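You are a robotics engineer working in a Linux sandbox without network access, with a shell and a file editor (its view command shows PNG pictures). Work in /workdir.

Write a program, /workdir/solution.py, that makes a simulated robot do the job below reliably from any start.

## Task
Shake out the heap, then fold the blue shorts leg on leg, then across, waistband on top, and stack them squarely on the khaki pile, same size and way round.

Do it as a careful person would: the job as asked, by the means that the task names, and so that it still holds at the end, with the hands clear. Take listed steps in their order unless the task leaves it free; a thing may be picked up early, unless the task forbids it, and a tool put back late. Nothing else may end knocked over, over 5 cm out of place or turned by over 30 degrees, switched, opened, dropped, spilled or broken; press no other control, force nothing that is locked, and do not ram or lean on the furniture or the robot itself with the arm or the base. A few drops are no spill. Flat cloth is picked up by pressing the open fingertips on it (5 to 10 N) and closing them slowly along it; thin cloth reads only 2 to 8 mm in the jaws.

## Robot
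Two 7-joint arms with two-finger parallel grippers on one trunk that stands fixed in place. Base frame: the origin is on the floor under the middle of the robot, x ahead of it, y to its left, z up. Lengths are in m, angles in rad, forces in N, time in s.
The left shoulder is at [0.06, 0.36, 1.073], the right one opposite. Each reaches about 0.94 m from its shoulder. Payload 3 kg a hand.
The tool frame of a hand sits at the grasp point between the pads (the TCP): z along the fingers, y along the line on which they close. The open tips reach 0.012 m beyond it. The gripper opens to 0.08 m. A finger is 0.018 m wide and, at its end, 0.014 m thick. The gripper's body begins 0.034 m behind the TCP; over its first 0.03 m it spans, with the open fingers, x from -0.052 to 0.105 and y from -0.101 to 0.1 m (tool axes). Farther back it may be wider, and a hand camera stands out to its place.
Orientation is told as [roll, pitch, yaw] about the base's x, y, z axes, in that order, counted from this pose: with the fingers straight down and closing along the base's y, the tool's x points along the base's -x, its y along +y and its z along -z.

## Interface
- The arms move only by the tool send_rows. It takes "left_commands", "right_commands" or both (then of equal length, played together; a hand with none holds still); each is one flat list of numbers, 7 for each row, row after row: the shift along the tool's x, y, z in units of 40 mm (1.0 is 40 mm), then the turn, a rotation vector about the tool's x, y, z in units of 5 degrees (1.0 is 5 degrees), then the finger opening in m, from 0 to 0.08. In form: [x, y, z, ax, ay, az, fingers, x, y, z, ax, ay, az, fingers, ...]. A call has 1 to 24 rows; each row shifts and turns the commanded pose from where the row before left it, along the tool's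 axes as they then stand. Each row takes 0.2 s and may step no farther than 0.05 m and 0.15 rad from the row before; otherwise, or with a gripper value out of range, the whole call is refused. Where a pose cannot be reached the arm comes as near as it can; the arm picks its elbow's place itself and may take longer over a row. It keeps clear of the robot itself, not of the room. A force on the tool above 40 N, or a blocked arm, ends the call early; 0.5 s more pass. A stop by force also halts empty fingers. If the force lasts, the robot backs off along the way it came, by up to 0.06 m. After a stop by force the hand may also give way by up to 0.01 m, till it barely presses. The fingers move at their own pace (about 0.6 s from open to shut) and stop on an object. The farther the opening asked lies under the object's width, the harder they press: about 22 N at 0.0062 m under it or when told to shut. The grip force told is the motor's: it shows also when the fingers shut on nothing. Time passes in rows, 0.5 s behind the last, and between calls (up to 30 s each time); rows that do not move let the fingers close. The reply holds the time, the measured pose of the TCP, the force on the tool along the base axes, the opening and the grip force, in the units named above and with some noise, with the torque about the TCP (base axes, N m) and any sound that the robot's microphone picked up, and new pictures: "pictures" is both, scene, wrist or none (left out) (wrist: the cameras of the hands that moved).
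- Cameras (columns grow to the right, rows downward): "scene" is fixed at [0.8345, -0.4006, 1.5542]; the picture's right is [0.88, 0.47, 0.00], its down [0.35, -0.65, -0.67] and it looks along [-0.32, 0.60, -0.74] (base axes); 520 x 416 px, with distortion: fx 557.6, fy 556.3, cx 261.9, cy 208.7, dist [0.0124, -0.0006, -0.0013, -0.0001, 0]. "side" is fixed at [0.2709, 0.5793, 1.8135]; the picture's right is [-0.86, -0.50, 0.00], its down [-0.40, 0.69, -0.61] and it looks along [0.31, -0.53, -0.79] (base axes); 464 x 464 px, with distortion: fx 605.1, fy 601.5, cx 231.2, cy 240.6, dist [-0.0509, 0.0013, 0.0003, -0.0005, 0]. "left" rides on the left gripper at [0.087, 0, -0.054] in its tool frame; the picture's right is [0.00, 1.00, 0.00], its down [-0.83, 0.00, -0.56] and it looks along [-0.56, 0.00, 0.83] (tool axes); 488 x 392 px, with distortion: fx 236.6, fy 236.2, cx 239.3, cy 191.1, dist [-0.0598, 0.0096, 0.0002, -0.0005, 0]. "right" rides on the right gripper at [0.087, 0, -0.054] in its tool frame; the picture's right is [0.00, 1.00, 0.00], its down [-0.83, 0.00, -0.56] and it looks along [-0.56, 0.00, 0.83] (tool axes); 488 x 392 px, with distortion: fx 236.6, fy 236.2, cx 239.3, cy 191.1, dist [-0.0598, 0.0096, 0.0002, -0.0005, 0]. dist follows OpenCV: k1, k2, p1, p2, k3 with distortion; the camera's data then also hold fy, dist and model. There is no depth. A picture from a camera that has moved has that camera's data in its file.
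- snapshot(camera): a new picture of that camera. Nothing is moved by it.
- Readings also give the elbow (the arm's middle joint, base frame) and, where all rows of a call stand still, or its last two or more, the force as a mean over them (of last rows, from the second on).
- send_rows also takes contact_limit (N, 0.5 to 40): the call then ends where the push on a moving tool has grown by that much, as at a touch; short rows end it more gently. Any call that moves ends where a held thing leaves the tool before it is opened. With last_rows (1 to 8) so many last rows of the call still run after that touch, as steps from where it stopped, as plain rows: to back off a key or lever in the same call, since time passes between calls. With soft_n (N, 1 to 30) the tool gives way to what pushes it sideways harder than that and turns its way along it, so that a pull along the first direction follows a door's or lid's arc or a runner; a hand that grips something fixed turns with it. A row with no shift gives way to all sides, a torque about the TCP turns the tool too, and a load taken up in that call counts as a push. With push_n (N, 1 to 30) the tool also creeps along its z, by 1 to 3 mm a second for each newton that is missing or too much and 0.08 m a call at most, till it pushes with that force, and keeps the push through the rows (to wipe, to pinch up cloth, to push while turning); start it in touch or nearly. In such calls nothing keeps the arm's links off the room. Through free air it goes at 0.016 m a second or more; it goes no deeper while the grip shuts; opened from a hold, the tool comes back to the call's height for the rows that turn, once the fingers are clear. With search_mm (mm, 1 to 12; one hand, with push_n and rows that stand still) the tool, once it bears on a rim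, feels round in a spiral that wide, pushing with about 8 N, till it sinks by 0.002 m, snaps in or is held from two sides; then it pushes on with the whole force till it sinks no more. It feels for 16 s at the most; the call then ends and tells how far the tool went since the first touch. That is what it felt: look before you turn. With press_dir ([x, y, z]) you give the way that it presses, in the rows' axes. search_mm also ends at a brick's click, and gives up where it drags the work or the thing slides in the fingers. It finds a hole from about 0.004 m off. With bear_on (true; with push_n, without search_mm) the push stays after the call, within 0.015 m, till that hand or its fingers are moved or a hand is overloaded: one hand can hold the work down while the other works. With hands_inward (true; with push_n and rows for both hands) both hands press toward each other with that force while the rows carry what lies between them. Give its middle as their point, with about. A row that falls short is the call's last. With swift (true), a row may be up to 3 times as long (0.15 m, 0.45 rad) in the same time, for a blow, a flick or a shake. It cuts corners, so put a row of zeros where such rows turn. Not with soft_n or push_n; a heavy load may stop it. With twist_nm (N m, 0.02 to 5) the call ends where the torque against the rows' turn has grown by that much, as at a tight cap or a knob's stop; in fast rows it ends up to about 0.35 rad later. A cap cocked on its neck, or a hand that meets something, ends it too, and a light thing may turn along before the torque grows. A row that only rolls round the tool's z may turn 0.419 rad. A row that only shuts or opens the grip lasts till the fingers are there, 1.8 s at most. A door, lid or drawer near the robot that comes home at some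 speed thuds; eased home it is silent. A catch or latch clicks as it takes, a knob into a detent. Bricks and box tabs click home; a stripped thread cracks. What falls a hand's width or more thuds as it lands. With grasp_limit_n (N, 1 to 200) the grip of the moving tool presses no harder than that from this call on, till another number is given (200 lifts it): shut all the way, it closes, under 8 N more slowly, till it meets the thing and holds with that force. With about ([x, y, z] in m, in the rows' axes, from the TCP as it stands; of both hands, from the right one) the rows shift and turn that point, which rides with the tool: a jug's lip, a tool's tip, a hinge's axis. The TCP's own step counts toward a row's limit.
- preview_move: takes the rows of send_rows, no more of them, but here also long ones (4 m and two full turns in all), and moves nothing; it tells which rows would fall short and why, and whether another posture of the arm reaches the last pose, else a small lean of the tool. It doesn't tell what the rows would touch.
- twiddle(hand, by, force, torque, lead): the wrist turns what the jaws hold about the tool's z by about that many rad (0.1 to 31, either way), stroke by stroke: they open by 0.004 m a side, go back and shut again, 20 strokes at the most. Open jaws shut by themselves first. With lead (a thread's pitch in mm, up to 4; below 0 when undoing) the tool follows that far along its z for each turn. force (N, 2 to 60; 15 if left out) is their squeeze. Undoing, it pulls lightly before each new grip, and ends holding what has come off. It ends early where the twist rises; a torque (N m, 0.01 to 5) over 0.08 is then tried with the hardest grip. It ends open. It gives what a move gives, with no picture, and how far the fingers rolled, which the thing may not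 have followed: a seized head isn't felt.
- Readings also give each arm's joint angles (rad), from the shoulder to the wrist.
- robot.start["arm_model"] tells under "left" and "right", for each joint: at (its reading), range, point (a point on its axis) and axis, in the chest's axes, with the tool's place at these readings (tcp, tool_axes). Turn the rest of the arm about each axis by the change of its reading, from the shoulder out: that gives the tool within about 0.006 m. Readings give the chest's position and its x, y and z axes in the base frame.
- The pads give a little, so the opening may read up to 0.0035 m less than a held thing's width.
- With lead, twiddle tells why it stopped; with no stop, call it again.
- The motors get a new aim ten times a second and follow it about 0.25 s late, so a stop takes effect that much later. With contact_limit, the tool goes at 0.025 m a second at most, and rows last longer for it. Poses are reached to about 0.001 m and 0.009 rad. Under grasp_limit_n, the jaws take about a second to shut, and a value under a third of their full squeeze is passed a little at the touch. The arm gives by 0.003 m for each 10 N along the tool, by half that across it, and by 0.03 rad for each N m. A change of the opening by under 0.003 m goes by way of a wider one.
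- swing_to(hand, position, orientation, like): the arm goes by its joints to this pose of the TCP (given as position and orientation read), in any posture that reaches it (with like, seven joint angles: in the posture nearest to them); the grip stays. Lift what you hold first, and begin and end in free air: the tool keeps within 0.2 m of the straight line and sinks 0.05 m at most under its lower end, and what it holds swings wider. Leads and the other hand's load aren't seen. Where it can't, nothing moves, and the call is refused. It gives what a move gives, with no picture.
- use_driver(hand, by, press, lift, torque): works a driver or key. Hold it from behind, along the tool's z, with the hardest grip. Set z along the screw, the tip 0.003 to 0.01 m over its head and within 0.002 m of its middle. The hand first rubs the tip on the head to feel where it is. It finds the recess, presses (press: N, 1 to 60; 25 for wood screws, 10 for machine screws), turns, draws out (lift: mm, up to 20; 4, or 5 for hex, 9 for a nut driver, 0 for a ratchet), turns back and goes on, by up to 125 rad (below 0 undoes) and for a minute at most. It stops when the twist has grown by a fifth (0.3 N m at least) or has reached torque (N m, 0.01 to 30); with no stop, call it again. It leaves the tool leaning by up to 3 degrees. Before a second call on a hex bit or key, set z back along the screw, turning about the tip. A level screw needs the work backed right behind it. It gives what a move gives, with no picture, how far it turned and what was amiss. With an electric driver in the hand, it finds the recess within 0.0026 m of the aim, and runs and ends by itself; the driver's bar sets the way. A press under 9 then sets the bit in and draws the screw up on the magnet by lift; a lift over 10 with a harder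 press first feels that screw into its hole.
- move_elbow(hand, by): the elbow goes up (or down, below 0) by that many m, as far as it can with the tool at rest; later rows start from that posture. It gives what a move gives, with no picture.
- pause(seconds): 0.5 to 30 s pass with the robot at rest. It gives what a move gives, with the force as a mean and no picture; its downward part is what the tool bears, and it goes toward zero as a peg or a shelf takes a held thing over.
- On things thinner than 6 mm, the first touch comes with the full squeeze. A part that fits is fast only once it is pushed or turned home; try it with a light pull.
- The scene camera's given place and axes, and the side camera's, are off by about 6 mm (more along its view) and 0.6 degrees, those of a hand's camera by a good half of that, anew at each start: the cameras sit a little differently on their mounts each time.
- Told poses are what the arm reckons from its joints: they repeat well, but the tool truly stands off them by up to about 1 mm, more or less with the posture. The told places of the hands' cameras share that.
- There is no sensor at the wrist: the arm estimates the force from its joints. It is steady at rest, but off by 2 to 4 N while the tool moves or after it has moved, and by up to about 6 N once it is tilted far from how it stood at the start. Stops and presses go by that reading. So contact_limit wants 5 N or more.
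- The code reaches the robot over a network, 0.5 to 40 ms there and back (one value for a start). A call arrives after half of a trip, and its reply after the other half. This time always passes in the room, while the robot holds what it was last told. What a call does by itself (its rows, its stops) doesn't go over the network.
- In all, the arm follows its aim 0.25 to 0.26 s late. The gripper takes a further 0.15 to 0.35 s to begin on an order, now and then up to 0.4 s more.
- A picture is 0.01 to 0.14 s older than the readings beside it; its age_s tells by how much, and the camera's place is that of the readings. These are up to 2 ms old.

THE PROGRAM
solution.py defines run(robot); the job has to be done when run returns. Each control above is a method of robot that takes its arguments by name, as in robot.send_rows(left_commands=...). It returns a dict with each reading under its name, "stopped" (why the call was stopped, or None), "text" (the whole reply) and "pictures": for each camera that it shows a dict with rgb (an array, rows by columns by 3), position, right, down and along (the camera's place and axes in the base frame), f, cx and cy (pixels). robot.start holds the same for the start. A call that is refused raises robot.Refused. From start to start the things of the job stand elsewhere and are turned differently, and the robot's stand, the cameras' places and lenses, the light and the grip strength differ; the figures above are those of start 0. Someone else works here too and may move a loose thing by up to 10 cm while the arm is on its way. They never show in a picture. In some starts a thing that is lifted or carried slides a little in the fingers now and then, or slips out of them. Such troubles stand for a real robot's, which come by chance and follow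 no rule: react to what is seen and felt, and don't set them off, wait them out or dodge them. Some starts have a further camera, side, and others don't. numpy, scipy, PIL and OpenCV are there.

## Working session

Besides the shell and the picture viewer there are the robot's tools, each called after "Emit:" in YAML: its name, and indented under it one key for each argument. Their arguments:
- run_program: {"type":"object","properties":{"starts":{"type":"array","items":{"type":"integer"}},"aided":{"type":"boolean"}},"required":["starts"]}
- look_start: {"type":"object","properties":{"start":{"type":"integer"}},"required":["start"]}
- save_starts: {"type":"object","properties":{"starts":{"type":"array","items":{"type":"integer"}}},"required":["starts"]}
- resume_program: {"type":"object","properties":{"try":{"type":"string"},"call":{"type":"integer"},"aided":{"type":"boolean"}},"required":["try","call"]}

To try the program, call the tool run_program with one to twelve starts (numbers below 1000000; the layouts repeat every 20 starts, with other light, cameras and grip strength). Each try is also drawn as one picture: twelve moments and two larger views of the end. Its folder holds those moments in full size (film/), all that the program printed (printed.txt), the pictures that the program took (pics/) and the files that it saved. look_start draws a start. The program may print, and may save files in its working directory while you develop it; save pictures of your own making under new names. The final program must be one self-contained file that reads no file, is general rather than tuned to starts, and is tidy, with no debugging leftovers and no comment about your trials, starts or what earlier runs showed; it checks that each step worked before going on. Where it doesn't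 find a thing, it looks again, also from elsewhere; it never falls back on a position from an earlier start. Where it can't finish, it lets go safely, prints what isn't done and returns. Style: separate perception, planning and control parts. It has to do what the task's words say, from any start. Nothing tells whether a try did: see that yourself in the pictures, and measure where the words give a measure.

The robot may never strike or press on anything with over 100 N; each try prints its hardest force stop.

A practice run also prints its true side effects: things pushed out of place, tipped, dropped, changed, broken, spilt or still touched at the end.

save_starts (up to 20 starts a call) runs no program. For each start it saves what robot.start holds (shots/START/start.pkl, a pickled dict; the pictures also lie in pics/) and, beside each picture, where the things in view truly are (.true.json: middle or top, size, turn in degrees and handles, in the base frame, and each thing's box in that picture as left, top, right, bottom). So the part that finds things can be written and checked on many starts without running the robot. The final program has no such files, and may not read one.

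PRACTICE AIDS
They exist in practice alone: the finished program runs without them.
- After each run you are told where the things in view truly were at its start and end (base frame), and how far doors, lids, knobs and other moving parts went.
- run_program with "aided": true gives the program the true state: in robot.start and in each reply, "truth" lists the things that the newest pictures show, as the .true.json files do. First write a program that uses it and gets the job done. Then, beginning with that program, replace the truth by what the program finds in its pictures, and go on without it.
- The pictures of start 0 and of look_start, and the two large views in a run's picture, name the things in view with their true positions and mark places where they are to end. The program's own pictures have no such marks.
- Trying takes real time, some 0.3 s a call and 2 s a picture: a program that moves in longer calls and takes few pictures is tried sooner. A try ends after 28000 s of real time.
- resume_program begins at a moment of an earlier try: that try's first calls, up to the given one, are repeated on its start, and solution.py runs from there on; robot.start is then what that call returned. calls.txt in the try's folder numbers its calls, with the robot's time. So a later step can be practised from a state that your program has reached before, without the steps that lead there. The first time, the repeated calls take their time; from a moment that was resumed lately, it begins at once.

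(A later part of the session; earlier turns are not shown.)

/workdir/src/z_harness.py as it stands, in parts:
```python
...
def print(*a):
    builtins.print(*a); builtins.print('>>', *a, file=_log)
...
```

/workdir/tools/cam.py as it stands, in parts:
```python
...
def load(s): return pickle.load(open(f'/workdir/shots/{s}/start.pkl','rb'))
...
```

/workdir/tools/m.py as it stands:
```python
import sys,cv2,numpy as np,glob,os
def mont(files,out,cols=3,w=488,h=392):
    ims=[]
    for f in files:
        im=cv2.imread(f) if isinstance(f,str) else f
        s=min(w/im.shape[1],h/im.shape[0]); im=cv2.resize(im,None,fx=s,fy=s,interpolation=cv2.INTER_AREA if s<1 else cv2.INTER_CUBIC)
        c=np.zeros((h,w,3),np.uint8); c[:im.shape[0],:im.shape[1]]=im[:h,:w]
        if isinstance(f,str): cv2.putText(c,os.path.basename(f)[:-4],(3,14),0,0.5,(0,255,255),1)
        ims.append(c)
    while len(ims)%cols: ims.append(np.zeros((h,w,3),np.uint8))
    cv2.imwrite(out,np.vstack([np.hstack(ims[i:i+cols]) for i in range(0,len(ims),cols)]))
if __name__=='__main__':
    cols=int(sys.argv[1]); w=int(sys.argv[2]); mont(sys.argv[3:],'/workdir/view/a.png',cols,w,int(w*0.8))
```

```bash
cd /workdir; cat src/c_plan.py src/d_ctl.py
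```

```text
# ======================================================================================
# Planning
# ======================================================================================

WORK_Y = 0.135
LEAST_REACH = 0.335
EASY_REACH = 0.775
FULL_REACH = 0.915
LOW_HANG, HIGH_HANG = 1.02, 1.13
HEM_SPAN = 0.585
WAIST_SPAN = 0.345
CROSS_FOLD = 0.266
LAY_TRAVEL = 0.275
PACK_BALANCE = np.array([-0.021, 0.019])
PACK_GYRATION = 0.11


class Way(NamedTuple):
    """A waypoint of one hand; what is left out stays as it is."""
    position: Optional[np.ndarray] = None
    rotation: Optional[np.ndarray] = None
    opening: Optional[float] = None


class Pinch(NamedTuple):
    """Open fingertips set on the cloth, how far the hand shifts while they close, and how much lower the
    cloth may lie than planned."""
    position: np.ndarray
    rotation: np.ndarray
    opening: float
    shift: np.ndarray
    doubt: float


def reach_of(hand, point):
    return np.linalg.norm(point[:2] - SHOULDER[hand])


def nearer_hand(point):
    return "left" if point[1] > WORK_Y else "right"


def above(hand, position, height):
    """A place over a position, moved out a little where the elbow would have to fold too far."""
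    lack = max(0.0, LEAST_REACH - reach_of(hand, position)) * min(1.0, height / 0.07)
    return position + at(lack * unit(position[:2] - SHOULDER[hand]), height)


def camera_out(hand):
    """The yaw at which the fingers close along x and the camera is on the hand's own side."""
    return -SIDE[hand] * np.pi / 2


def outward(hand, point, degrees):
    return leaning(upright(camera_out(hand)), np.asarray(point[:2]) - SHOULDER[hand], degrees)


def in_step(*poses):
    """The paths of both hands from a series of poses of the pair."""
    return {hand: [pose[hand] for pose in poses] for hand in HANDS}


def level_rotation(hand, point, yaw):
    """Leans as far as the reach asks, about the closing line only, so that both tips touch together."""
    axis = upright(yaw)[:2, 0]
    gain = axis @ unit(point - SHOULDER[hand])
    lack = max(0.0, reach_of(hand, point) - EASY_REACH)
    degrees = np.degrees(np.arcsin(min(1.0, lack / 0.17 / max(abs(gain), 0.3))))
    return leaning(upright(yaw), axis * (1 if gain > 0 else -1), min(degrees, 42 if gain < 0 else 30))


def plan_pinch(point, rotation, opening, pile, thickness, shift=(0.0, 0.0)):
    tips = point + np.outer([-1, 1], rotation[:2, 1]) * (opening / 2 + 0.007)
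    height = thickness + (PILE_TOP if beside_pile(pile, tips).min() < 0.02 else TABLE_Z)
    position = at(point - FINGERTIP * rotation[:2, 2], height + FINGERTIP + 0.0025)
    return Pinch(position, rotation, opening, at(shift, 0.0), height - TABLE_Z)


def plan_edge_pinch(hand, edge, inward, bite, yaw_near, pile, thickness, overhang=0.008):
    """The inner finger keeps its place on the cloth while the outer one brings the edge to it."""
    inward = unit(inward)
    point = edge + inward * (bite - overhang) / 2
    rotation = level_rotation(hand, point, wrap(angle_of(inward) - np.pi / 2, yaw_near, np.pi))
    opening = bite + overhang
    return plan_pinch(point, rotation, opening, pile, thickness, inward * (opening / 2 - 0.003))


def on_table(point):
    return point[0] > TABLE_NEAR + 0.045 and point[1] > TABLE_RIGHT + 0.025


def plan_tip_pinch(hand, shorts, tip, pile, thickness, bite=0.025):
    """The fingers close across a tip of the cloth, farther in if it hangs over the table's edge."""
    inward = shorts.inward(tip)
    points = (tip + depth * inward for depth in np.arange(bite, bite + 0.06, 0.005))
    point = next((point for point in points if on_table(point) and reach_of(hand, point) < 0.81), None)
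    if point is None:
        return None
    yaw = wrap(angle_of(inward), camera_out(hand), np.pi)
    return plan_pinch(point, level_rotation(hand, point, yaw), 0.06, pile, thickness)


def plan_first_pinch(shorts, pile, misses, corner=None):
    """The hand and the pinch for a known corner, or else for the most outlying tip that can be reached."""
    tips = sorted((shorts.tip(direction(angle)) for angle in np.radians(np.arange(0, 360, 15))),
                  key=lambda tip: -np.linalg.norm(tip - shorts.middle))
    options = [] if corner is None else [(corner, 0.025)]
    options += [(tip, 0.035 + 0.015 * misses) for tip in tips] + [(point, 0.0) for point in shorts.points[::200]]
    for tip, bite in options:
        hand = nearer_hand(tip)
        pinch = plan_tip_pinch(hand, shorts, tip, pile, 0.02, bite)
        if pinch:
            return hand, pinch
    raise Setback("no part of the shorts is in reach")


def plan_hang(hand, shake):
    """Lifts the shorts clear, then draws them to the hand's own side so that their lowest tip trails out."""
    side = SIDE[hand]
    top = np.array([0.48, WORK_Y - side * 0.03, 1.52])
    touch = np.array([0.50, WORK_Y - side * 0.13, 1.43])
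    end = np.array([0.50, WORK_Y + side * 0.26, LOW_HANG if shake else HIGH_HANG])
    lift = [Way(top, outward(hand, top, 55))]
    jolts = [Way(top - [0, 0, drop]) for drop in (0.13, 0, 0.13, 0)] if shake else []
    return lift, jolts, [Way(touch, outward(hand, touch, 47)), Way(end, upright(camera_out(hand)))]


def plan_tail_pinch(hand, shorts, pile):
    """The pinch for the trailing tip of shorts that the other hand holds up."""
    side = SIDE[hand]
    tip = shorts.tip(side * Y_AXIS)
    inward = shorts.inward(tip)
    point = tip + 0.025 * inward
    if not (TABLE_NEAR + 0.05 < point[0] < 0.72 and TABLE_RIGHT + 0.02 < point[1] < 0.45):
        raise Setback("the tip of the shorts does not lie free on the table")
    yaw = camera_out(hand) + side * np.clip(side * wrap(angle_of(inward) - camera_out(hand)), -0.6, 0.9)
    return plan_pinch(point, level_rotation(hand, point, yaw), 0.06, pile, 4 * LAYER)


def plan_waist_pinches(shorts, ends, pile):
    """The outer fingers stand just beyond the waistband, so that none of it is left to flop over."""
    pinches = {}
    for hand, end, other in zip(HANDS, ends, ends[::-1]):
        along = unit(other - end)
        inward = np.array([-along[1], along[0]])
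        inward *= np.sign(inward @ (shorts.middle - end))
        point = shorts.edge(end + 0.02 * (along + inward), -inward) + 0.019 * inward
        yaw = wrap(angle_of(along), camera_out(hand))
        pinches[hand] = plan_pinch(point, level_rotation(hand, point, yaw), 0.05, pile, 2 * LAYER)
    return pinches


def spread_pose(x, y, z, span, lean=0.0):
    return {hand: Way(np.array([x, y + SIDE[hand] * span / 2, z]), leaning(upright(camera_out(hand)), X_AXIS, lean))
            for hand in HANDS}


def plan_shake(y, z, span):
    strokes = [(0.06, 0.06), (-0.03, -0.04), (0.06, 0.06), (-0.03, -0.04), (0.0, 0.0)]
    return in_step(*(spread_pose(0.42 + dx, y, z + dz, span) for dx, dz in strokes))


def plan_spread_lay(near, y, span):
    """Sets the lower edge down at the table's near side and lays the rest away from the robot."""
    return in_step(spread_pose(near, y, TABLE_Z + 0.47, span), spread_pose(near, y, TABLE_Z + 0.39, span),
                   spread_pose(near + 0.38, y, TABLE_Z + 0.08, span, 10),
                   spread_pose(near + 0.46, y, TABLE_Z + 0.025, span, 15))


def is_in_reach(flat):
    return abs(flat.heading) < np.radians(10) and np.abs(flat.origin - [0.80, WORK_Y]).max() < 0.04


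def plan_leg_fold(shorts, flat, pile):
    """Pinches at the left hip and the left hem corner, and where each hand sets its part down."""
    ahead, left = flat.ahead, flat.left
    hip_line = flat.to_base([min(-0.09, 0.71 - flat.origin[0]), 0.0])
    hips = [shorts.edge(hip_line, side * left) for side in (1, -1)]
    hems = [shorts.tip(side * left - ahead, flat.to_base([-0.46, side * 0.30])) for side in (1, -1)]
    pinches = {"left": plan_edge_pinch("left", hips[0], -left, 0.03, 0.0, pile, 2 * LAYER),
               "right": plan_edge_pinch("right", hems[0], ahead - left, 0.04, np.radians(225), pile, 2 * LAYER, 0.0)}
    goals = {"left": Way(at(hips[1] + 0.028 * left, TABLE_Z + 0.03), leaning(upright(flat.heading), left + 0.6 * ahead, 14)),
             "right": Way(at(hems[1] + 0.018 * ahead + 0.022 * left, TABLE_Z + 0.035),
                          leaning(upright(flat.heading + np.radians(135)), ahead + left, 25))}
    return pinches, goals


def plan_arc(start, goal, steps=16):
    height = 0.42 * np.linalg.norm(goal.position - start.position)
    shares = (1 - np.cos(np.linspace(0, np.pi, steps + 1)[1:])) / 2
    return [Way(start.position + share * (goal.position - start.position)
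                + [0, 0, height * max(np.sin(np.pi * share), 0.0) ** 0.8],
                blend(start.rotation, goal.rotation, share)) for share in shares]


def fold_pose(line, span, heights, forward, splay):
    """Both hands on the cross fold, the right one at the line's origin; splayed so that the forearms stay apart."""
    pose = {}
    for hand, y, z, tilt, spread in zip(HANDS, (span, 0.0), heights, forward, splay):
        rotation = leaning(upright(line.heading + camera_out(hand)), -SIDE[hand] * line.left, spread)
        pose[hand] = Way(at(line.to_base([0.0, y]), z), leaning(rotation, line.ahead, tilt))
    return pose


def plan_cross_pinches(shorts, half, pile):
    """Wide pinches through all layers, near both ends of the line of the cross fold."""
    middle = half.to_base([-CROSS_FOLD, -0.12])
    rotations = fold_pose(half, 0.0, (0, 0), (0, 0), (13, 4))
    return {hand: plan_pinch(shorts.edge(middle, SIDE[hand] * half.left) - SIDE[hand] * 0.037 * half.left,
                             rotations[hand].rotation, 0.076, pile, 4 * LAYER, SIDE[hand] * 0.003 * half.ahead)
            for hand in HANDS}


def plan_cross_lift(line, span):
    higher = Frame(line.to_base([0.025, 0.025]), line.heading)
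    return in_step(fold_pose(line, span, (0.87, 0.87), (0, 0), (13, 6)),
                   fold_pose(higher, span, (1.04, 1.04), (10, 10), (12, 12)))


def plan_cross_lay(span, pile):
    """Carries the hanging pack beside the pile and lays it toward the robot with its left edge on the pile."""
    heading = np.clip(pile.heading, np.radians(-15), np.radians(10))
    overlap = pile.to_base([0.08, 0.055 - PILE_HALF_SIZE[1]])
    end = Frame(Frame(overlap, heading).to_base([-0.23, -span]), heading)
    while reach_of("right", end.to_base([LAY_TRAVEL, 0.0])) > FULL_REACH:
        end.origin = end.to_base([-0.003, 0.0] if end.to_base([0.0, span])[0] > 0.38 else [0.0, -0.003])

    def pose(out, heights, forward):
        return fold_pose(Frame(end.to_base([out, 0.0]), heading), span, heights, forward, (8, 15))

    carry = in_step(pose(LAY_TRAVEL - 0.05, (1.08, 1.08), (35, 45)), pose(LAY_TRAVEL, (1.05, 1.05), (45, 55)))
    lay = in_step(pose(LAY_TRAVEL, (1.01, 1.01), (45, 55)), pose(0.21, (0.93, 0.93), (45, 50)),
                  pose(0.125, (0.87, 0.87), (35, 40)), pose(0.04, (0.825, 0.815), (20, 28)),
                  pose(0.0, (0.815, 0.803), (15, 25)))
    return carry, lay, end


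def towed(pack, grip, goal, steps=20):
    """Where a pack ends up that slides on its support while one point of it is drawn straight to a goal."""
    lever = grip - PACK_BALANCE
    step = (goal - pack.to_base(grip)) / steps
    heading = pack.heading
    for _ in range(steps):
        x, y = Frame(np.zeros(2), heading).to_base(lever)
        heading += (x * step[1] - y * step[0]) / (PACK_GYRATION ** 2 + lever @ lever)
    return Frame(Frame(goal, heading).to_base(-grip), heading)


def mismatch(pack, pile):
    """The offset of the middles and, as a length, of the headings."""
    return np.r_[pack.origin - pile.origin, 0.15 * wrap(pack.heading - pile.heading)]


class Tow(NamedTuple):
    """A place on the pack's rim in its own frame, the way in from there, the bite and where to draw it."""
    rim: np.ndarray
    inward: np.ndarray
    bite: float
    goal: np.ndarray
    result: Frame


def plan_tow(pack, pile):
    """The straight pull at the left edge or at the fold that brings the pack nearest to the pile, or None."""
    far = np.linalg.norm(pack.origin - pile.origin) > 0.08
    places = [((x, 0.155), -Y_AXIS) for x in (np.arange(-0.06, 0.051, 0.01) if far else np.arange(-0.09, 0.101, 0.02))]
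    if not far:
        places += [((-0.131, y), X_AXIS) for y in np.arange(-0.08, 0.121, 0.02)]
    bite = 0.055 if far else 0.04
    tows = []
    for rim, inward in places:
        grip = rim + bite * inward
        goal = least_squares(lambda point: mismatch(towed(pack, grip, point), pile), pile.to_base(grip)).x
        pull = pack.to_own(goal) - grip
        if unit(pull) @ unit(grip - PACK_BALANCE) > 0.4:
            tows.append(Tow(np.array(rim), inward, bite, goal, towed(pack, grip, goal)))
    return min(tows, key=lambda tow: np.linalg.norm(mismatch(tow.result, pile)), default=None)


# ======================================================================================
# Control
# ======================================================================================

ROWS_PER_CALL = 24
PLAIN_STEP, PLAIN_TURN, SWIFT_TURN = 0.048, 0.145, 0.3
EMPTY_GAP = 0.0012
SWING_HEIGHT = TABLE_Z + 0.2
HOME = {hand: Way(np.array([0.46, SIDE[hand] * 0.3, 1.12]), upright()) for hand in HANDS}
HOME_JOINTS = (0.0, -0.3, 0.0, 2.3, 0.0, 1.1, 0.0)


class Unreached(Setback):
    """An arm stopped short of its path."""


class Arms:
    """Turns waypoints into rows, and watches that the arms follow them and keep hold."""

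    def __init__(self, robot):
        self.robot = robot
        self.reading = robot.start
        self.aim = {hand: self.measured(hand, OPEN) for hand in HANDS}
        self.holding = set()

    def measured(self, hand, opening):
        rotation = Rotation.from_euler("xyz", self.reading[hand + "_orientation"]).as_matrix() @ FINGERS_DOWN
        return Way(np.array(self.reading[hand + "_position"]), rotation, opening)

    def position(self, hand):
        return self.aim[hand].position

    def gap(self, hand):
        return self.reading[hand + "_finger_gap"]

    def span(self):
        return np.linalg.norm(self.position("left") - self.position("right"))

    def move(self, paths, step=PLAIN_STEP, **options):
        """Plays the paths together, or as far as a touch that was asked for."""
        turn = PLAIN_TURN
        if step > PLAIN_STEP:
            turn, options = SWIFT_TURN, dict(options, swift=True)
        poses = self._interpolate(paths, step, turn)
        while any(poses.values()):
            stop = self._send({hand: ways[:ROWS_PER_CALL] for hand, ways in poses.items()}, options)
            if stop is None:
                poses = {hand: ways[ROWS_PER_CALL:] for hand, ways in poses.items()}
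            elif "left the tool" in stop:
                row = int(re.search(r"row (\d+)", stop)[1])
                poses = self._interpolate({hand: ways[row - 1:] for hand, ways in poses.items()}, step, turn)
            elif "contact_limit" in options:
                return
            else:
                raise Unreached(stop)

    def travel(self, goals):
        """Takes empty hands through free air, one at a time if they get in each other's way."""
        for hand in goals:
            if self._twisted(hand):
                with suppress(Unreached):
                    self._swing(hand, HOME[hand])
        for group in [tuple(goals)] + [(hand,) for hand in goals]:
            with suppress(Unreached):
                self.move({hand: self._route(hand, goals[hand]) for hand in group}, 0.1)
            if all(self._is_at(hand, goal) for hand, goal in goals.items()):
                return
        for hand, goal in goals.items():
            if not self._is_at(hand, goal):
                self._swing(hand, goal)

    def pinch(self, pinches, push=6):
        """Presses the open fingertips on the cloth and closes them slowly along it."""
        self.move({hand: [Way(above(hand, pinch.position, lift), pinch.rotation, pinch.opening)
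                          for lift in (0.07, 0.02, 0.005, 0.0)] for hand, pinch in pinches.items()}, 0.08)
        for hand, pinch in pinches.items():
            if pinch.doubt > 0.012:
                self.move({hand: [Way(pinch.position - [0, 0, pinch.doubt])]}, contact_limit=5)
        self.move({hand: [Way(), Way()] + [Way(self.position(hand) + share * pinch.shift, None, (1 - share) * pinch.opening)
                                           for share in np.linspace(0, 1, 7)[1:]]
                   for hand, pinch in pinches.items()}, push_n=push)
        self.holding |= set(pinches)
        self._check_holds()

    def let_go(self, retreats, opening=0.05):
        """Opens the hands, draws them out of the cloth by the given level shifts and lifts them."""
        self.holding -= set(retreats)
        paths = {}
        for hand, retreat in retreats.items():
            out = self.position(hand) + at(retreat, 0.008)
            paths[hand] = [Way(opening=opening), Way(out), Way(out + [0, 0, 0.035]), Way(above(hand, out, 0.1), None, OPEN)]
        if paths:
            with suppress(Unreached):
                self.move(paths)

    def pictures(self, hands):
        return [self.robot.snapshot(camera=hand)["pictures"][hand] for hand in hands]

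    def _is_at(self, hand, goal):
        real = self.measured(hand, None)
        return (np.linalg.norm(real.position - goal.position) < 0.012
                and Rotation.from_matrix(real.rotation.T @ goal.rotation).magnitude() < 0.08)

    def _twisted(self, hand):
        """Whether the arm has drifted into a posture that leaves its joints little room."""
        angles = self.reading[hand + "_joint angles"]
        return max(abs(angles[0]), abs(angles[2]), abs(angles[4])) > 1.4

    def _route(self, hand, goal):
        """Rises before it crosses the table, and makes a wide turn by way of the middle of the wrist's range."""
        here, rotation, _ = self.aim[hand]
        risen = above(hand, here, max(0.0, TABLE_Z + 0.12 - here[2]))
        wide = Rotation.from_matrix(rotation.T @ goal.rotation).magnitude() > 2.5
        between = upright(camera_out(hand)) if wide else blend(rotation, goal.rotation, 0.5)
        return [Way(risen), Way((risen + goal.position) / 2, between), goal]

    def _swing(self, hand, goal):
        """Goes by the joints, from well above the table, into the posture that the arm began with."""
        here = self.position(hand)
        if here[2] < SWING_HEIGHT:
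            with suppress(Unreached):
                self.move({hand: [Way(at(here[:2] + 0.3 * (goal.position - here)[:2], SWING_HEIGHT + 0.01))]}, 0.08)
        angles = Rotation.from_matrix(goal.rotation @ FINGERS_DOWN).as_euler("xyz")
        try:
            self.reading = self.robot.swing_to(hand=hand, position=goal.position.tolist(), orientation=angles.tolist(),
                                               like=list(HOME_JOINTS))
        except self.robot.Refused as refusal:
            raise Unreached(f"the {hand} arm finds no way: {refusal}") from refusal
        self.aim[hand] = self.measured(hand, self.aim[hand].opening)

    def _interpolate(self, paths, step, turn):
        poses = {hand: [self.aim[hand]] for hand in paths}
        for index in range(max(map(len, paths.values()))):
            legs = {}
            for hand, path in paths.items():
                start, way = poses[hand][-1], path[index] if index < len(path) else Way()
                legs[hand] = start, Way(*(old if new is None else new for old, new in zip(start, way)))
            count = int(np.ceil(max(max(np.linalg.norm(end.position - start.position) / step,
                                        Rotation.from_matrix(start.rotation.T @ end.rotation).magnitude() / turn, 1)
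                                    for start, end in legs.values())))
            for hand, (start, end) in legs.items():
                poses[hand] += [Way(start.position + share * (end.position - start.position),
                                    blend(start.rotation, end.rotation, share), end.opening)
                                for share in np.arange(1, count + 1) / count]
        return {hand: ways[1:] for hand, ways in poses.items()}

    def _send(self, poses, options):
        commands = {}
        for hand, ways in poses.items():
            rows = []
            for before, after in zip([self.aim[hand]] + ways, ways):
                shift = before.rotation.T @ (after.position - before.position) / 0.04
                turn = Rotation.from_matrix(before.rotation.T @ after.rotation).as_rotvec(degrees=True) / 5
                rows += [*shift, *turn, after.opening]
            commands[hand + "_commands"] = [float(value) for value in rows]
        try:
            self.reading = self.robot.send_rows(**commands, **options)
        except self.robot.Refused as refusal:
            raise Unreached(f"a move was refused: {refusal}") from refusal
        stop = self.reading["stopped"]
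        behind = [hand for hand, ways in poses.items() if not self._follow(hand, ways[-1], stop, options.get("push_n"))]
        self._check_holds()
        if behind and not stop:
            raise Unreached(f"the {behind[0]} arm fell short of its path")
        return str(stop) if stop else None

    def _follow(self, hand, way, stop, push):
        """Notes where the hand is now commanded to be, and tells whether it got where it was sent."""
        real = self.measured(hand, way.opening)
        if push:
            self.aim[hand] = real._replace(position=real.position + 0.0003 * push * real.rotation[:, 2])
            return True
        arrived = self._is_at(hand, way)
        self.aim[hand] = way if arrived and not stop else real
        return arrived

    def _check_holds(self):
        """Layers that settle in the jaws can pass for a loss, so only the opening counts."""
        lost = {hand for hand in self.holding if self.gap(hand) < EMPTY_GAP}
        if lost:
            self.holding -= lost
            raise Setback(f"the {' and the '.join(sorted(lost))} hand holds no cloth")
```

```bash
cd /workdir; cat src/e_job.py src/z_harness.py; cat dev/stop1.py; cat tools/mk.sh
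```

```text
# ======================================================================================
# The job
# ======================================================================================

TIME_LIMIT = 1500.0
MOST_STEPS = 120
HEM_TAIL = 0.42
LONGEST_TAIL = 0.48
EDGE_TOLERANCE = 0.022
SURVEY = {"left": Way(np.array([0.44, 0.33, 1.17]), leaning(upright(), -X_AXIS, 8), OPEN),
          "right": Way(np.array([0.44, -0.02, 1.17]), leaning(upright(), -X_AXIS, 8), OPEN)}
PARKED = {"left": Way(np.array([0.42, 0.52, 1.10]), upright(), OPEN),
          "right": Way(np.array([0.42, -0.25, 1.10]), upright(), OPEN)}
LOOKOUTS = [("left", (0.58, 0.58)), ("left", (0.60, 0.80)), ("right", (0.58, -0.12)), ("left", (0.68, 0.25))]


class Stage(IntEnum):
    """The state that the last step has set out to bring the shorts into."""
    HEAP, LAID, FLAT, HALF, PACK = range(5)


class Lost(Exception):
    """A thing is not to be seen from anywhere."""


class Job:
    """Each step checks what the one before it left, does its part and returns the step to go on with."""

    def __init__(self, robot):
        self.arms = Arms(robot)
        self.pile = None
        self.stage = Stage.HEAP
        self.misses = 0
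        self.relays = 0
        self.tows = 0

    def run(self):
        step = self.assess
        for _ in range(MOST_STEPS):
            try:
                step = step()
            except Setback as setback:
                print(f"Setback: {setback}.")
                step = self.recover()
            except Lost as lost:
                print(f"Giving up: {lost}.")
                break
            if step is None:
                return True
            if self.arms.reading["clock"] > TIME_LIMIT and self.stage < Stage.PACK:
                break
        return False

    def assess(self):
        """Takes the shorts on from the state that they are seen to be in."""
        shorts = self.survey()
        if self.stage >= Stage.HALF and (half := find_half(shorts)):
            return self.fold_across(shorts, half)
        if self.stage >= Stage.FLAT and (flat := find_flat(shorts)) and is_in_reach(flat):
            return self.fold_legs(shorts, flat)
        if self.stage >= Stage.LAID and self.relays < 5:
            if ends := find_waistband(shorts, 0.0) or find_waistband(shorts, np.pi):
                return self.spread_by_waistband(shorts, ends)
            if self.stage == Stage.LAID and (corners := find_diagonal(shorts)):
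                return self.spread_by_hems(shorts, corners)
        return self.pick_up(shorts)

    # Looking

    def note_pile(self, picture):
        self.pile = find_pile(View([picture], PILE_TOP), self.pile) or self.pile

    def look_at(self, hand, place):
        pose = Way(np.array([place[0] - 0.04, place[1], 1.12]), leaning(upright(), -X_AXIS, 12), OPEN)
        self.arms.travel({OTHER[hand]: PARKED[OTHER[hand]], hand: pose})
        return self.arms.pictures([hand])[0]

    def survey(self):
        """The shorts, seen by both hands; what is not found at once is looked for from other places."""
        self.arms.travel(SURVEY)
        pictures = self.arms.pictures(HANDS)
        self.note_pile(pictures[0])
        shorts = View(pictures).shorts
        for hand, place in LOOKOUTS:
            if shorts.area and self.pile:
                break
            pictures.append(self.look_at(hand, place))
            self.note_pile(pictures[-1])
            shorts = View(pictures).shorts
        if not shorts.area or not self.pile:
            raise Lost(f"the {'khaki pile is' if shorts.area else 'blue shorts are'} not to be seen")
        return shorts

    def look_at_tail(self, holder):
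        """The trailing shorts, and how far out their tip lies from under the hand that holds them."""
        shorts = View(self.arms.pictures([OTHER[holder]])).shorts
        if not shorts.area:
            raise Setback("the hanging shorts are not in view")
        return shorts, abs(shorts.tip(-SIDE[holder] * Y_AXIS)[1] - self.arms.position(holder)[1])

    # Shaking out

    def pick_up(self, shorts):
        """Shorts that were laid down by two tips have a corner nearest to the robot, which is the best hold."""
        corner = shorts.tip(-X_AXIS) if self.stage == Stage.LAID and self.relays < 5 else None
        hand, pinch = plan_first_pinch(shorts, self.pile, self.misses % 3, corner)
        self.stage = Stage.HEAP
        self.relays = 0 if corner is None else self.relays + 1
        self.arms.travel({OTHER[hand]: PARKED[OTHER[hand]], hand: Way(above(hand, pinch.position, 0.14), pinch.rotation)})
        self.arms.pinch({hand: pinch})
        return self.shake_out(by_corner=corner is not None)

    def shake_out(self, by_corner=False):
        """Hands the shorts over by their lowest tip until they hang by two far corners, and lays them down."""
        holder, = self.arms.holding
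        self.stage = Stage.HEAP
        for handover in range(4):
            picker = OTHER[holder]
            shorts, tail = self.hang(holder, shake=handover == 0 and not by_corner)
            self.arms.pinch({picker: plan_tail_pinch(picker, shorts, self.pile)})
            if by_corner or handover == 3 or (tail > HEM_TAIL and self.arms.position(holder)[2] > LOW_HANG + 0.05):
                break
            self.hand_over(holder, picker)
            holder = picker
        self.misses = 0
        return self.lay_by_tips()

    def hang(self, holder, shake):
        """Lets the shorts hang from one hand, trails them on the table and looks at them with the other."""
        picker = OTHER[holder]
        lift, jolts, trail = plan_hang(holder, shake)
        here = self.arms.position(holder)
        rise = Way(at([np.clip(here[0], 0.42, 0.58), here[1]], max(here[2], 1.0)))
        self.arms.move({holder: [rise] + lift, picker: [PARKED[picker]]}, 0.09)
        if jolts:
            self.arms.move({holder: jolts}, 0.14)
        lookout = Way(np.array([0.42, WORK_Y + SIDE[picker] * 0.23, 1.05]))
        self.arms.move({holder: trail, picker: [Way(), lookout]}, 0.07)
        shorts, tail = self.look_at_tail(holder)
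        if tail > LONGEST_TAIL:
            here = self.arms.position(holder)
            self.arms.move({holder: [Way(at(here, max(HIGH_HANG, here[2] + 0.05)))]})
            shorts, tail = self.look_at_tail(holder)
        return shorts, tail

    def hand_over(self, holder, picker):
        """The hands come nearer to each other while one rises, so that the cloth is never pulled taut."""
        self.arms.move({picker: [Way(self.arms.position(picker) + [0, 0, 0.2])],
                        holder: [Way(at(self.arms.position(holder)[:2] - SIDE[holder] * 0.03 * Y_AXIS, 1.0))]}, 0.08)
        self.arms.holding.discard(holder)
        self.arms.move({holder: [Way(opening=OPEN), Way(), Way(self.arms.position(holder) + [0, 0, 0.08])]})

    def spread_by_hems(self, shorts, corners):
        pinches = {hand: plan_tip_pinch(hand, shorts, corner, self.pile, 3 * LAYER) for hand, corner in zip(HANDS, corners)}
        if None in pinches.values():
            return self.pick_up(shorts)
        self.relays += 1
        self.arms.pinch(pinches)
        return self.lay_by_tips()

    def lay_by_tips(self):
        span = min(self.arms.span(), HEM_SPAN)
        self.arms.move(in_step(spread_pose(0.42, WORK_Y + 0.03, 1.27, span - 0.02)), 0.08)
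        self.stage = Stage.LAID
        return self.shake_and_lay(0.32, WORK_Y + 0.03, span)

    def spread_by_waistband(self, shorts, ends):
        self.stage = Stage.FLAT
        self.relays += 1
        self.arms.pinch(plan_waist_pinches(shorts, ends, self.pile))
        span = min(self.arms.span(), WAIST_SPAN - 0.04)
        self.arms.move({hand: [Way(above(hand, self.arms.position(hand), 0.12))] for hand in HANDS}, 0.08)
        self.arms.move(in_step(spread_pose(0.42, WORK_Y, 1.27, span)), 0.08)
        self.arms.move(in_step(spread_pose(0.42, WORK_Y, 1.27, WAIST_SPAN)), contact_limit=5)
        return self.shake_and_lay(0.30, WORK_Y + 0.005, max(span, self.arms.span() - 0.008))

    def shake_and_lay(self, near, y, span):
        self.arms.move(plan_shake(y, 1.27, span), 0.14)
        self.arms.move(plan_spread_lay(near, y, span))
        self.arms.let_go({hand: 0.012 * X_AXIS for hand in HANDS})
        return self.assess

    # Folding

    def fold_legs(self, shorts, flat):
        self.stage = Stage.HALF
        pinches, goals = plan_leg_fold(shorts, flat, self.pile)
        self.arms.travel({"left": Way(at(pinches["left"].position, 0.98) - [0.04, 0, 0], upright()),
                          "right": Way(np.array([0.37, 0.20, 0.98]), upright(2.2))})
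        self.arms.pinch(pinches)
        self.arms.move({hand: plan_arc(self.arms.aim[hand], goals[hand]) for hand in HANDS}, 0.08)
        self.arms.let_go({"left": -0.025 * flat.left, "right": -0.02 * (flat.left + flat.ahead)}, 0.035)
        return self.assess

    def fold_across(self, shorts, half):
        pinches = plan_cross_pinches(shorts, half, self.pile)
        self.arms.travel({hand: Way(at(pinch.position, 1.0) + [-0.03, SIDE[hand] * 0.04, 0], pinch.rotation)
                          for hand, pinch in pinches.items()})
        self.arms.pinch(pinches, push=9)
        span = self.arms.span()
        self.arms.move(plan_cross_lift(Frame(self.arms.position("right")[:2], half.heading), span))
        self.stage, self.tows = Stage.PACK, 0
        carry, lay, end = plan_cross_lay(span, self.pile)
        self.arms.move(carry)
        self.arms.move(lay, 0.04)
        self.arms.let_go({hand: -0.012 * end.ahead for hand in HANDS})
        self.arms.move({hand: [Way(at(self.arms.position(hand)[:2] + [0.05, SIDE[hand] * 0.06], 0.98))] for hand in HANDS}, 0.08)
        return self.stack

    # Stacking

    def stack(self):
        """Draws the pack by its edge until it lies squarely on the pile."""
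        picture = self.look_at("left", self.pile.origin - (0 if self.tows else 0.1 * Y_AXIS))
        self.note_pile(picture)
        shorts = View([picture], draped_height(self.pile)).shorts
        pack = find_pack(shorts)
        if pack is None:
            return self.start_over("The pack is out of shape.")
        errors = edge_errors(shorts, self.pile)
        print("Far, left, near and right edge beyond the pile's, in mm:", np.round(errors * 1000))
        offset = np.linalg.norm(mismatch(pack, self.pile))
        tow = plan_tow(pack, self.pile) if offset > 0.011 and self.tows < 5 else None
        if tow is None or np.linalg.norm(mismatch(tow.result, self.pile)) > offset - 0.005:
            return None if np.abs(errors).max() < EDGE_TOLERANCE else self.start_over("The pack does not match the pile.")
        self.tows += 1
        self.draw(shorts, pack, tow)
        return self.stack

    def draw(self, shorts, pack, tow):
        inward = pack.to_base(tow.inward) - pack.origin
        rim = shorts.edge(pack.to_base(tow.rim + 0.06 * tow.inward), -inward)
        pinch = plan_edge_pinch("left", rim, inward, tow.bite, -np.pi / 4, self.pile, 10 * LAYER)
        self.arms.pinch({"left": pinch}, push=8)
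        here, rotation, _ = self.arms.aim["left"]
        turn = tow.result.heading - pack.heading
        start = at(here, max(here[2], PILE_TOP + 0.02) + 0.008)
        goal = at(tow.result.to_base(pack.to_own(here[:2])), start[2])
        self.arms.move({"left": [Way(start), Way(goal, Rotation.from_euler("z", turn).as_matrix() @ rotation)]}, 0.03)
        self.arms.let_go({"left": -0.015 * direction(angle_of(inward) + turn)}, tow.bite)

    # Setbacks

    def start_over(self, reason):
        print(reason)
        self.stage = Stage.HALF
        return self.assess

    def recover(self):
        """Frees the hands, but for one that has the shorts in the air, and tells the step to go on with."""
        arms = self.arms
        self.misses += 1
        aloft = [hand for hand in HANDS if hand in arms.holding and arms.position(hand)[2] > TABLE_Z + 0.1]
        with suppress(Setback):
            arms.let_go({hand: np.zeros(2) for hand in HANDS if hand not in aloft[:1] and arms.aim[hand].opening < OPEN})
        if arms.holding and self.misses % 3:
            return self.shake_out
        self.put_down()
        return self.stack if self.stage == Stage.PACK else self.assess

    def put_down(self):
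        """Sets whatever is still held down in the middle of the table."""
        for hand in tuple(self.arms.holding):
            with suppress(Setback):
                self.arms.travel({OTHER[hand]: PARKED[OTHER[hand]]})
                self.arms.move({hand: [Way(np.array([0.55, WORK_Y, height]), upright(camera_out(hand))) for height in (1.2, 0.88)]})
            self.arms.let_go({hand: np.zeros(2)})

    def finish(self):
        self.put_down()
        with suppress(Setback):
            self.arms.travel(PARKED)


def run(robot):
    job = Job(robot)
    done = job.run()
    job.finish()
    print("Done: the shorts lie folded on the khaki pile." if done else
          "Not done: the shorts do not lie neatly folded on the khaki pile.")


# ---- development harness ----
import time, pickle, builtins
_log = open('log.txt', 'a', buffering=1)
_state = dict(n=0, k=0, T=None, K=None)
def print(*a):
    builtins.print(*a); builtins.print('>>', *a, file=_log)
class _Spy:
    def __init__(s, r):
        s._r = r; s.start = r.start; s.Refused = r.Refused; s._note(r.start)
    def _note(s, o):
        for t in o.get('truth', []):
            if 'blue' in t['name']:
                if t != _state['T']: builtins.print('   T', t['own_corners'], 'neck', t['neck'], 'open', t['lies_open'], 'top', t['top_z'], file=_log)
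                _state['T'] = t
            elif 'khaki' in t['name'] and t['centre'][2] > 0.766: _state['K'] = t
    def __getattr__(s, name):
        def f(**kw):
            t = time.time(); _state['n'] += 1
            L = getattr(s._r, name)(**kw)
            if name != 'snapshot':
                nr = len(kw.get('left_commands', kw.get('right_commands', []))) // 7
                builtins.print(f"#{_state['n']} {name[:4]} {nr}r real {time.time()-t:.0f} t {L['clock']} L{L['left_position']} g{L['left_finger_gap']} F{L['left_wrist_force']} R{L['right_position']} g{L['right_finger_gap']} F{L['right_wrist_force']}", file=_log)
                builtins.print('   q', L['left_joint angles'], L['right_joint angles'], file=_log)
                for l in L['text'].split('\n'):
                    if not l.startswith(('left', 'right', 'chest', 'clock', 'taken', 'stops so')): builtins.print('    |', l[:300], file=_log)
            s._note(L)
            return L
        return f
_pictures = Arms.pictures
def _pics(self, hands):
    out = _pictures(self, hands); _state['k'] += 1
    pickle.dump(dict(pics=dict(zip(hands, out)), truth=_state['T'], khaki=_state['K'], call=_state['n']), open(f"k{_state['k']:02d}_{_state['step']}.pkl", 'wb'))
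    builtins.print('KEEP', _state['k'], _state['step'], 'after call', _state['n'], file=_log)
    return out
Arms.pictures = _pics
def _wrap(name):
    f = getattr(Job, name)
    def g(self, *a, **k):
        _state['step'] = name.replace('_', '') + (self.stage.name if name == 'assess' else ''); builtins.print('STEP', name, 'after call', _state['n'], 't', self.arms.reading['clock'], file=_log)
        if name != 'assess': builtins.print('step', name, round(self.arms.reading['clock']))
        if _STOP(name, self): raise Lost('dev stop')
        return f(self, *a, **k)
    g.__name__ = name; setattr(Job, name, g)
for _n in ('assess', 'pick_up', 'shake_out', 'spread_by_hems', 'spread_by_waistband', 'fold_legs', 'fold_across', 'stack'): _wrap(_n)
_jrun = Job.run
def _jr(self):
    if self.arms.reading['clock'] > 1 and _RESUME: _RESUME(self)
    return _jrun(self)
Job.run = _jr
_RESUME = None
_run = run
def run(robot):
    _run(_Spy(robot))
_STOP = lambda name, job: False
def _STOP(name, job):
    t = job.arms.reading['clock']
    if name == 'stack': _state['stacked'] = True
    if name in ('pick_up', 'spread_by_waistband', 'spread_by_hems') and _state.get('stacked'): return True
    return t > dict(pick_up=230, shake_out=250, spread_by_hems=290, spread_by_waistband=330, fold_legs=370, fold_across=400).get(name, 480)
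#!/bin/bash
# mk.sh [pure | python lines appended after the harness]
cd /workdir/src; cat a_head.py b_see.py c_plan.py d_ctl.py e_job.py > ../solution.py
if [ "$1" != pure ]; then cat z_harness.py >> ../solution.py; for l in "$@"; do echo "$l" >> ../solution.py; done; fi
python -m py_compile ../solution.py && wc -l ../solution.py
```

```bash
cd /workdir; ls runs | tail -15; ls runs/018_start33; cat tools/pv.py; sed -n '/STEP fold_across/,$p' runs/018_start33/log.txt | grep -v '^   q' | cut -c1-260 | head -60; ls dev; nproc
```

```text
017_start27
017_start28
017_start29
018_start30
018_start31
018_start32
018_start33
018_start34
018_start35
018_start36
018_start37
018_start38
018_start39
018_start40
018_start41
calls.txt
film
film.png
k01_assessHEAP.pkl
k02_shakeout.pkl
k03_shakeout.pkl
k04_assessLAID.pkl
k05_assessLAID.pkl
k06_assessFLAT.pkl
k07_assessHALF.pkl
k08_stack.pkl
k09_stack.pkl
k10_assessHALF.pkl
log.txt
pics
printed.txt
solution.py
# pv.py cols width globs: overhead views of the pile region with fits
import sys; sys.path.insert(0,'/workdir/tools')
from cls import *
import kv,cv2
from m import mont
ims=[]
for f in [f for a in sys.argv[3:] for f in sorted(glob.glob('/workdir/runs/'+a))]:
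    d=pickle.load(open(f,'rb')); p=d['pics']['left']
    first=sorted(glob.glob(f.rsplit('/',1)[0]+'/k*.pkl'))
    pile=None
    for g in (first if 'stack' in f else ['/workdir/runs/005_start10/k01_heap.pkl',f]):
        if g>f and 'stack' in f: break
        if 'shakeout' in g: continue
        pile=s.find_pile(s.View([pickle.load(open(g,'rb'))['pics']['left']],s.PILE_TOP),pile) or pile
    sh=s.View([p],s.draped_height(pile)).shorts
    im,px=kv.mosaic([p],z=0.788,x0=0.3,x1=0.76,y0=0.1,y1=0.8,res=0.001); im=im[...,::-1].copy()
    fit=sh.fit_whole(s.FOLDED_SHAPE,np.radians([-20,0,20]))
    for fr,c in ((pile,(0,255,255)),(fit.frame,(255,0,255))): cv2.polylines(im,[np.int32([px(q) for q in fr.to_base(s.FOLDED_SHAPE)])],True,c,1)
    if d['truth']:
        for i,c in enumerate(d['truth']['own_corners']+[d['truth']['neck']]): cv2.circle(im,px(c),3,(0,0,255) if i<2 else (0,255,0),-1)
    t=f"{f[18:-4]} A{sh.area:.3f} {fit.typical*1e3:.1f}/{fit.worst*1e3:.0f} e{np.round(s.edge_errors(sh,pile)*1e3)}"
    cv2.putText(im,t,(3,18),0,0.6,(0,255,255),2); print(t,'mis',np.round(s.mismatch(fit.frame,pile)*1e3),d['truth'] and d['truth'].get('centre'),d.get('khaki') and (d['khaki']['centre'],d['khaki']['yaw']),pile.origin.round(3),np.degrees(pile.heading).round(1)); ims.append(im)
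w=int(sys.argv[2]); mont(ims,'/workdir/view/a.png',int(sys.argv[1]),w,int(w*460/700))
STEP fold_across after call 59 t 148.0
#60 send 7r real 2 t 150.2 L[0.5049, 0.1433, 0.9983] g0.08 F[-0.7, -2.3, -0.3] R[0.5102, -0.1368, 1.0007] g0.08 F[-1.0, -0.8, -1.1]
#61 send 6r real 8 t 151.9 L[0.5351, 0.1026, 0.7683] g0.076 F[-1.7, -1.7, 3.7] R[0.5408, -0.0971, 0.769] g0.076 F[-0.4, 0.3, 0.6]
   T [[0.339, -0.165, 0.758], [0.372, -0.132, 0.769], [0.791, -0.041, 0.78], [0.798, -0.043, 0.77]] neck [0.804, 0.136, 0.76] open 0.47 top 0.791
#62 send 8r real 50 t 156.0 L[0.5385, 0.1017, 0.7698] g0.007 F[-3.7, -0.2, 13.7] R[0.5388, -0.0957, 0.7679] g0.009 F[2.4, -0.6, 9.9]
   T [[0.363, -0.165, 0.758], [0.395, -0.13, 0.77], [0.766, -0.046, 0.781], [0.774, -0.048, 0.77]] neck [0.782, 0.132, 0.763] open 0.42 top 0.794
#63 send 7r real 31 t 157.9 L[0.5602, 0.1261, 1.0357] g0.0067 F[-1.1, -3.7, -2.0] R[0.5634, -0.0703, 1.0383] g0.0085 F[0.1, -0.2, -2.6]
   T [[0.567, -0.123, 0.841], [0.519, -0.098, 0.876], [0.573, -0.03, 0.796], [0.552, -0.028, 0.789]] neck [0.563, 0.147, 0.776] open 0.08 top 1.056
#64 send 10r real 43 t 160.9 L[0.6719, 0.491, 1.0476] g0.0067 F[-1.5, -3.0, -1.5] R[0.6876, 0.2962, 1.0467] g0.0075 F[-0.9, -0.4, 0.8]
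   T [[0.739, 0.253, 0.856], [0.684, 0.267, 0.881], [0.753, 0.344, 0.823], [0.726, 0.346, 0.807]] neck [0.727, 0.521, 0.799] open 0.1 top 1.064
#65 send 13r real 55 t 164.2 L[0.3976, 0.467, 0.8142] g0.0067 F[-0.6, -2.1, -0.3] R[0.413, 0.2698, 0.8022] g0.0072 F[0.7, -0.5, -1.5]
   T [[0.588, 0.225, 0.762], [0.535, 0.257, 0.751], [0.646, 0.334, 0.775], [0.62, 0.335, 0.772]] neck [0.642, 0.509, 0.794] open 0.27 top 0.831
#66 send 5r real 22 t 166.7 L[0.3855, 0.4659, 0.9221] g0.08 F[-0.9, -1.4, -1.0] R[0.4006, 0.2686, 0.91] g0.08 F[0.2, -1.6, 1.3]
   T [[0.588, 0.226, 0.762], [0.535, 0.257, 0.751], [0.646, 0.334, 0.774], [0.62, 0.335, 0.772]] neck [0.642, 0.509, 0.794] open 0.29 top 0.806
#67 send 2r real 2 t 167.6 L[0.4356, 0.5256, 0.9788] g0.08 F[-2.4, -2.2, -1.0] R[0.4511, 0.2096, 0.9787] g0.08 F[-0.7, -0.3, -0.5]
STEP stack after call 67 t 167.6
#68 send 7r real 2 t 169.9 L[0.4986, 0.4808, 1.1184] g0.08 F[-0.9, -1.2, 0.4] R[0.4206, -0.2506, 1.1002] g0.08 F[-1.5, -2.6, -1.5]
KEEP 8 stack after call 69
>> Far, left, near and right edge beyond the pile's, in mm: [ -42. -221.   52.  214.]
#70 send 7r real 6 t 172.2 L[0.4993, 0.4812, 0.8058] g0.0629 F[-1.2, -2.6, 1.3] R[0.4207, -0.2506, 1.1002] g0.08 F[-0.5, -0.3, -2.2]
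   T [[0.588, 0.226, 0.762], [0.535, 0.257, 0.751], [0.646, 0.334, 0.774], [0.62, 0.335, 0.772]] neck [0.641, 0.509, 0.795] open 0.29 top 0.806
#71 send 1r real 12 t 173.2 L[0.4993, 0.4813, 0.8043] g0.0629 F[-2.5, -1.6, 2.1] R[0.4205, -0.2507, 1.1002] g0.08 F[0.3, -1.1, 1.1]
    | stopped in row 1 (left hand): the force on the tool changed by as much as was asked; the commanded pose now lies on the row's line, as far along as the tool got
   T [[0.588, 0.226, 0.762], [0.535, 0.257, 0.751], [0.646, 0.334, 0.774], [0.62, 0.335, 0.772]] neck [0.641, 0.509, 0.795] open 0.29 top 0.806
#72 send 8r real 27 t 175.3 L[0.5012, 0.4548, 0.804] g0.007 F[-0.8, 2.7, 7.9] R[0.4205, -0.2506, 1.1002] g0.08 F[-0.2, 0.0, 1.7]
   T [[0.588, 0.226, 0.762], [0.535, 0.257, 0.751], [0.647, 0.335, 0.775], [0.621, 0.336, 0.773]] neck [0.627, 0.51, 0.792] open 0.27 top 0.818
#73 send 9r real 44 t 177.7 L[0.5304, 0.6819, 0.8067] g0.0067 F[1.0, -3.9, -1.2] R[0.4207, -0.2508, 1.1001] g0.08 F[1.2, 0.6, 0.3]
   T [[0.584, 0.294, 0.758], [0.559, 0.327, 0.779], [0.664, 0.541, 0.81], [0.651, 0.521, 0.801]] neck [0.666, 0.708, 0.787] open 0.28 top 0.83
#74 send 5r real 33 t 180.3 L[0.5295, 0.6979, 0.9154] g0.0798 F[-1.8, -0.7, -1.4] R[0.4206, -0.2507, 1.1001] g0.08 F[0.8, 0.6, 1.0]
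   T [[0.584, 0.294, 0.756], [0.561, 0.324, 0.778], [0.666, 0.54, 0.809], [0.651, 0.521, 0.801]] neck [0.667, 0.708, 0.786] open 0.28 top 0.83
STEP stack after call 74 t 180.3
#75 send 5r real 2 t 181.8 L[0.4986, 0.5845, 1.117] g0.0798 F[-0.1, -1.7, -0.5] R[0.4207, -0.2504, 1.1001] g0.08 F[-0.4, -0.9, -0.7]
KEEP 9 stack after call 76
>> The pack is out of shape.
STEP assess after call 76 t 181.8
#77 send 5r real 3 t 183.6 L[0.4406, 0.3303, 1.1694] g0.0798 F[0.4, -1.9, 0.0] R[0.44, -0.0195, 1.17] g0.08 F[0.3, -1.7, -1.0]
KEEP 10 assessHALF after call 79
STEP pick_up after call 79 t 183.6
>> Giving up: dev stop.
#80 send 5r real 2 t 185.4 L[0.4211, 0.5197, 1.0989] g0.0798 F[-0.9, -1.1, -0.1] R[0.4204, -0.251, 1.1006] g0.08 F[0.5, -1.4, -1.7]
>> Not done: the shorts do not lie neatly folded on the khaki pile.
__pycache__
b2.py
base.py
stop1.py
2
```

```bash
cd /workdir; python tools/pv.py 2 900 '018_start33/k0[89]*.pkl' '018_start37/k*stack.pkl'; python - <<'E'
import pickle
d=pickle.load(open('/workdir/runs/018_start33/k08_stack.pkl','rb'))
print(d['truth']);print(d['khaki'])
E
```

```text
start33/k08_stack A0.068 4.7/19 e[ -42. -221.   52.  214.] mis [ -32. -230.   -4.] [0.496, 0.381, 0.771] ([0.546, 0.587, 0.774], -85.0) [0.538 0.584] 4.9
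start33/k09_stack A0.065 18.7/101 e[ -1. -38. -27. 133.] mis [ 23. -45.  24.] [0.542, 0.53, 0.793] ([0.546, 0.588, 0.774], -85.0) [0.537 0.586] 4.8
start37/k14_stack A0.069 4.7/17 e[ -41. -229.   50.  223.] mis [ -61. -232.   -3.] [0.416, 0.35, 0.77] ([0.494, 0.557, 0.774], -93.0) [0.487 0.553] -2.4
start37/k15_stack A0.071 4.5/22 e[ -5. -18.   7.  28.] mis [-10. -24.  -6.] [0.465, 0.552, 0.792] ([0.494, 0.557, 0.774], -93.0) [0.487 0.553] -2.4
start37/k16_stack A0.072 6.1/27 e[ -1. -13.   2.  26.] mis [ -4. -15.   0.] [0.469, 0.558, 0.792] ([0.494, 0.557, 0.774], -93.0) [0.487 0.553] -2.4
start37/k17_stack A0.071 6.2/23 e[ -1. -12.   2.  26.] mis [ -4. -18.  -1.] [0.469, 0.558, 0.792] ([0.494, 0.557, 0.774], -93.0) [0.487 0.553] -2.4
start37/k18_stack A0.072 6.5/24 e[ -0. -11.   2.  27.] mis [ -4. -17.   0.] [0.469, 0.558, 0.792] ([0.494, 0.557, 0.774], -93.0) [0.487 0.553] -2.4
start37/k19_stack A0.072 6.4/24 e[ -0. -11.   2.  26.] mis [ -4. -16.  -0.] [0.47, 0.558, 0.792] ([0.494, 0.557, 0.774], -93.0) [0.487 0.553] -2.4
{'name': 'blue work shorts', 'centre': [0.496, 0.381, 0.771], 'corners': [[0.382, 0.51, 0.795], [0.397, 0.241, 0.78], [0.588, 0.226, 0.762], [0.642, 0.509, 0.794]], 'top_z': 0.806, 'own_corners': [[0.588, 0.226, 0.762], [0.535, 0.257, 0.751], [0.646, 0.334, 0.774], [0.62, 0.335, 0.772]], 'lies_open': 0.29, 'neck': [0.642, 0.509, 0.794]}
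{'name': 'folded khaki shorts', 'centre': [0.546, 0.587, 0.774], 'size': [0.317, 0.278, 0.016], 'yaw': -85.0, 'tilt': 0, 'foot_top_z': [0.766, 0.782]}
```

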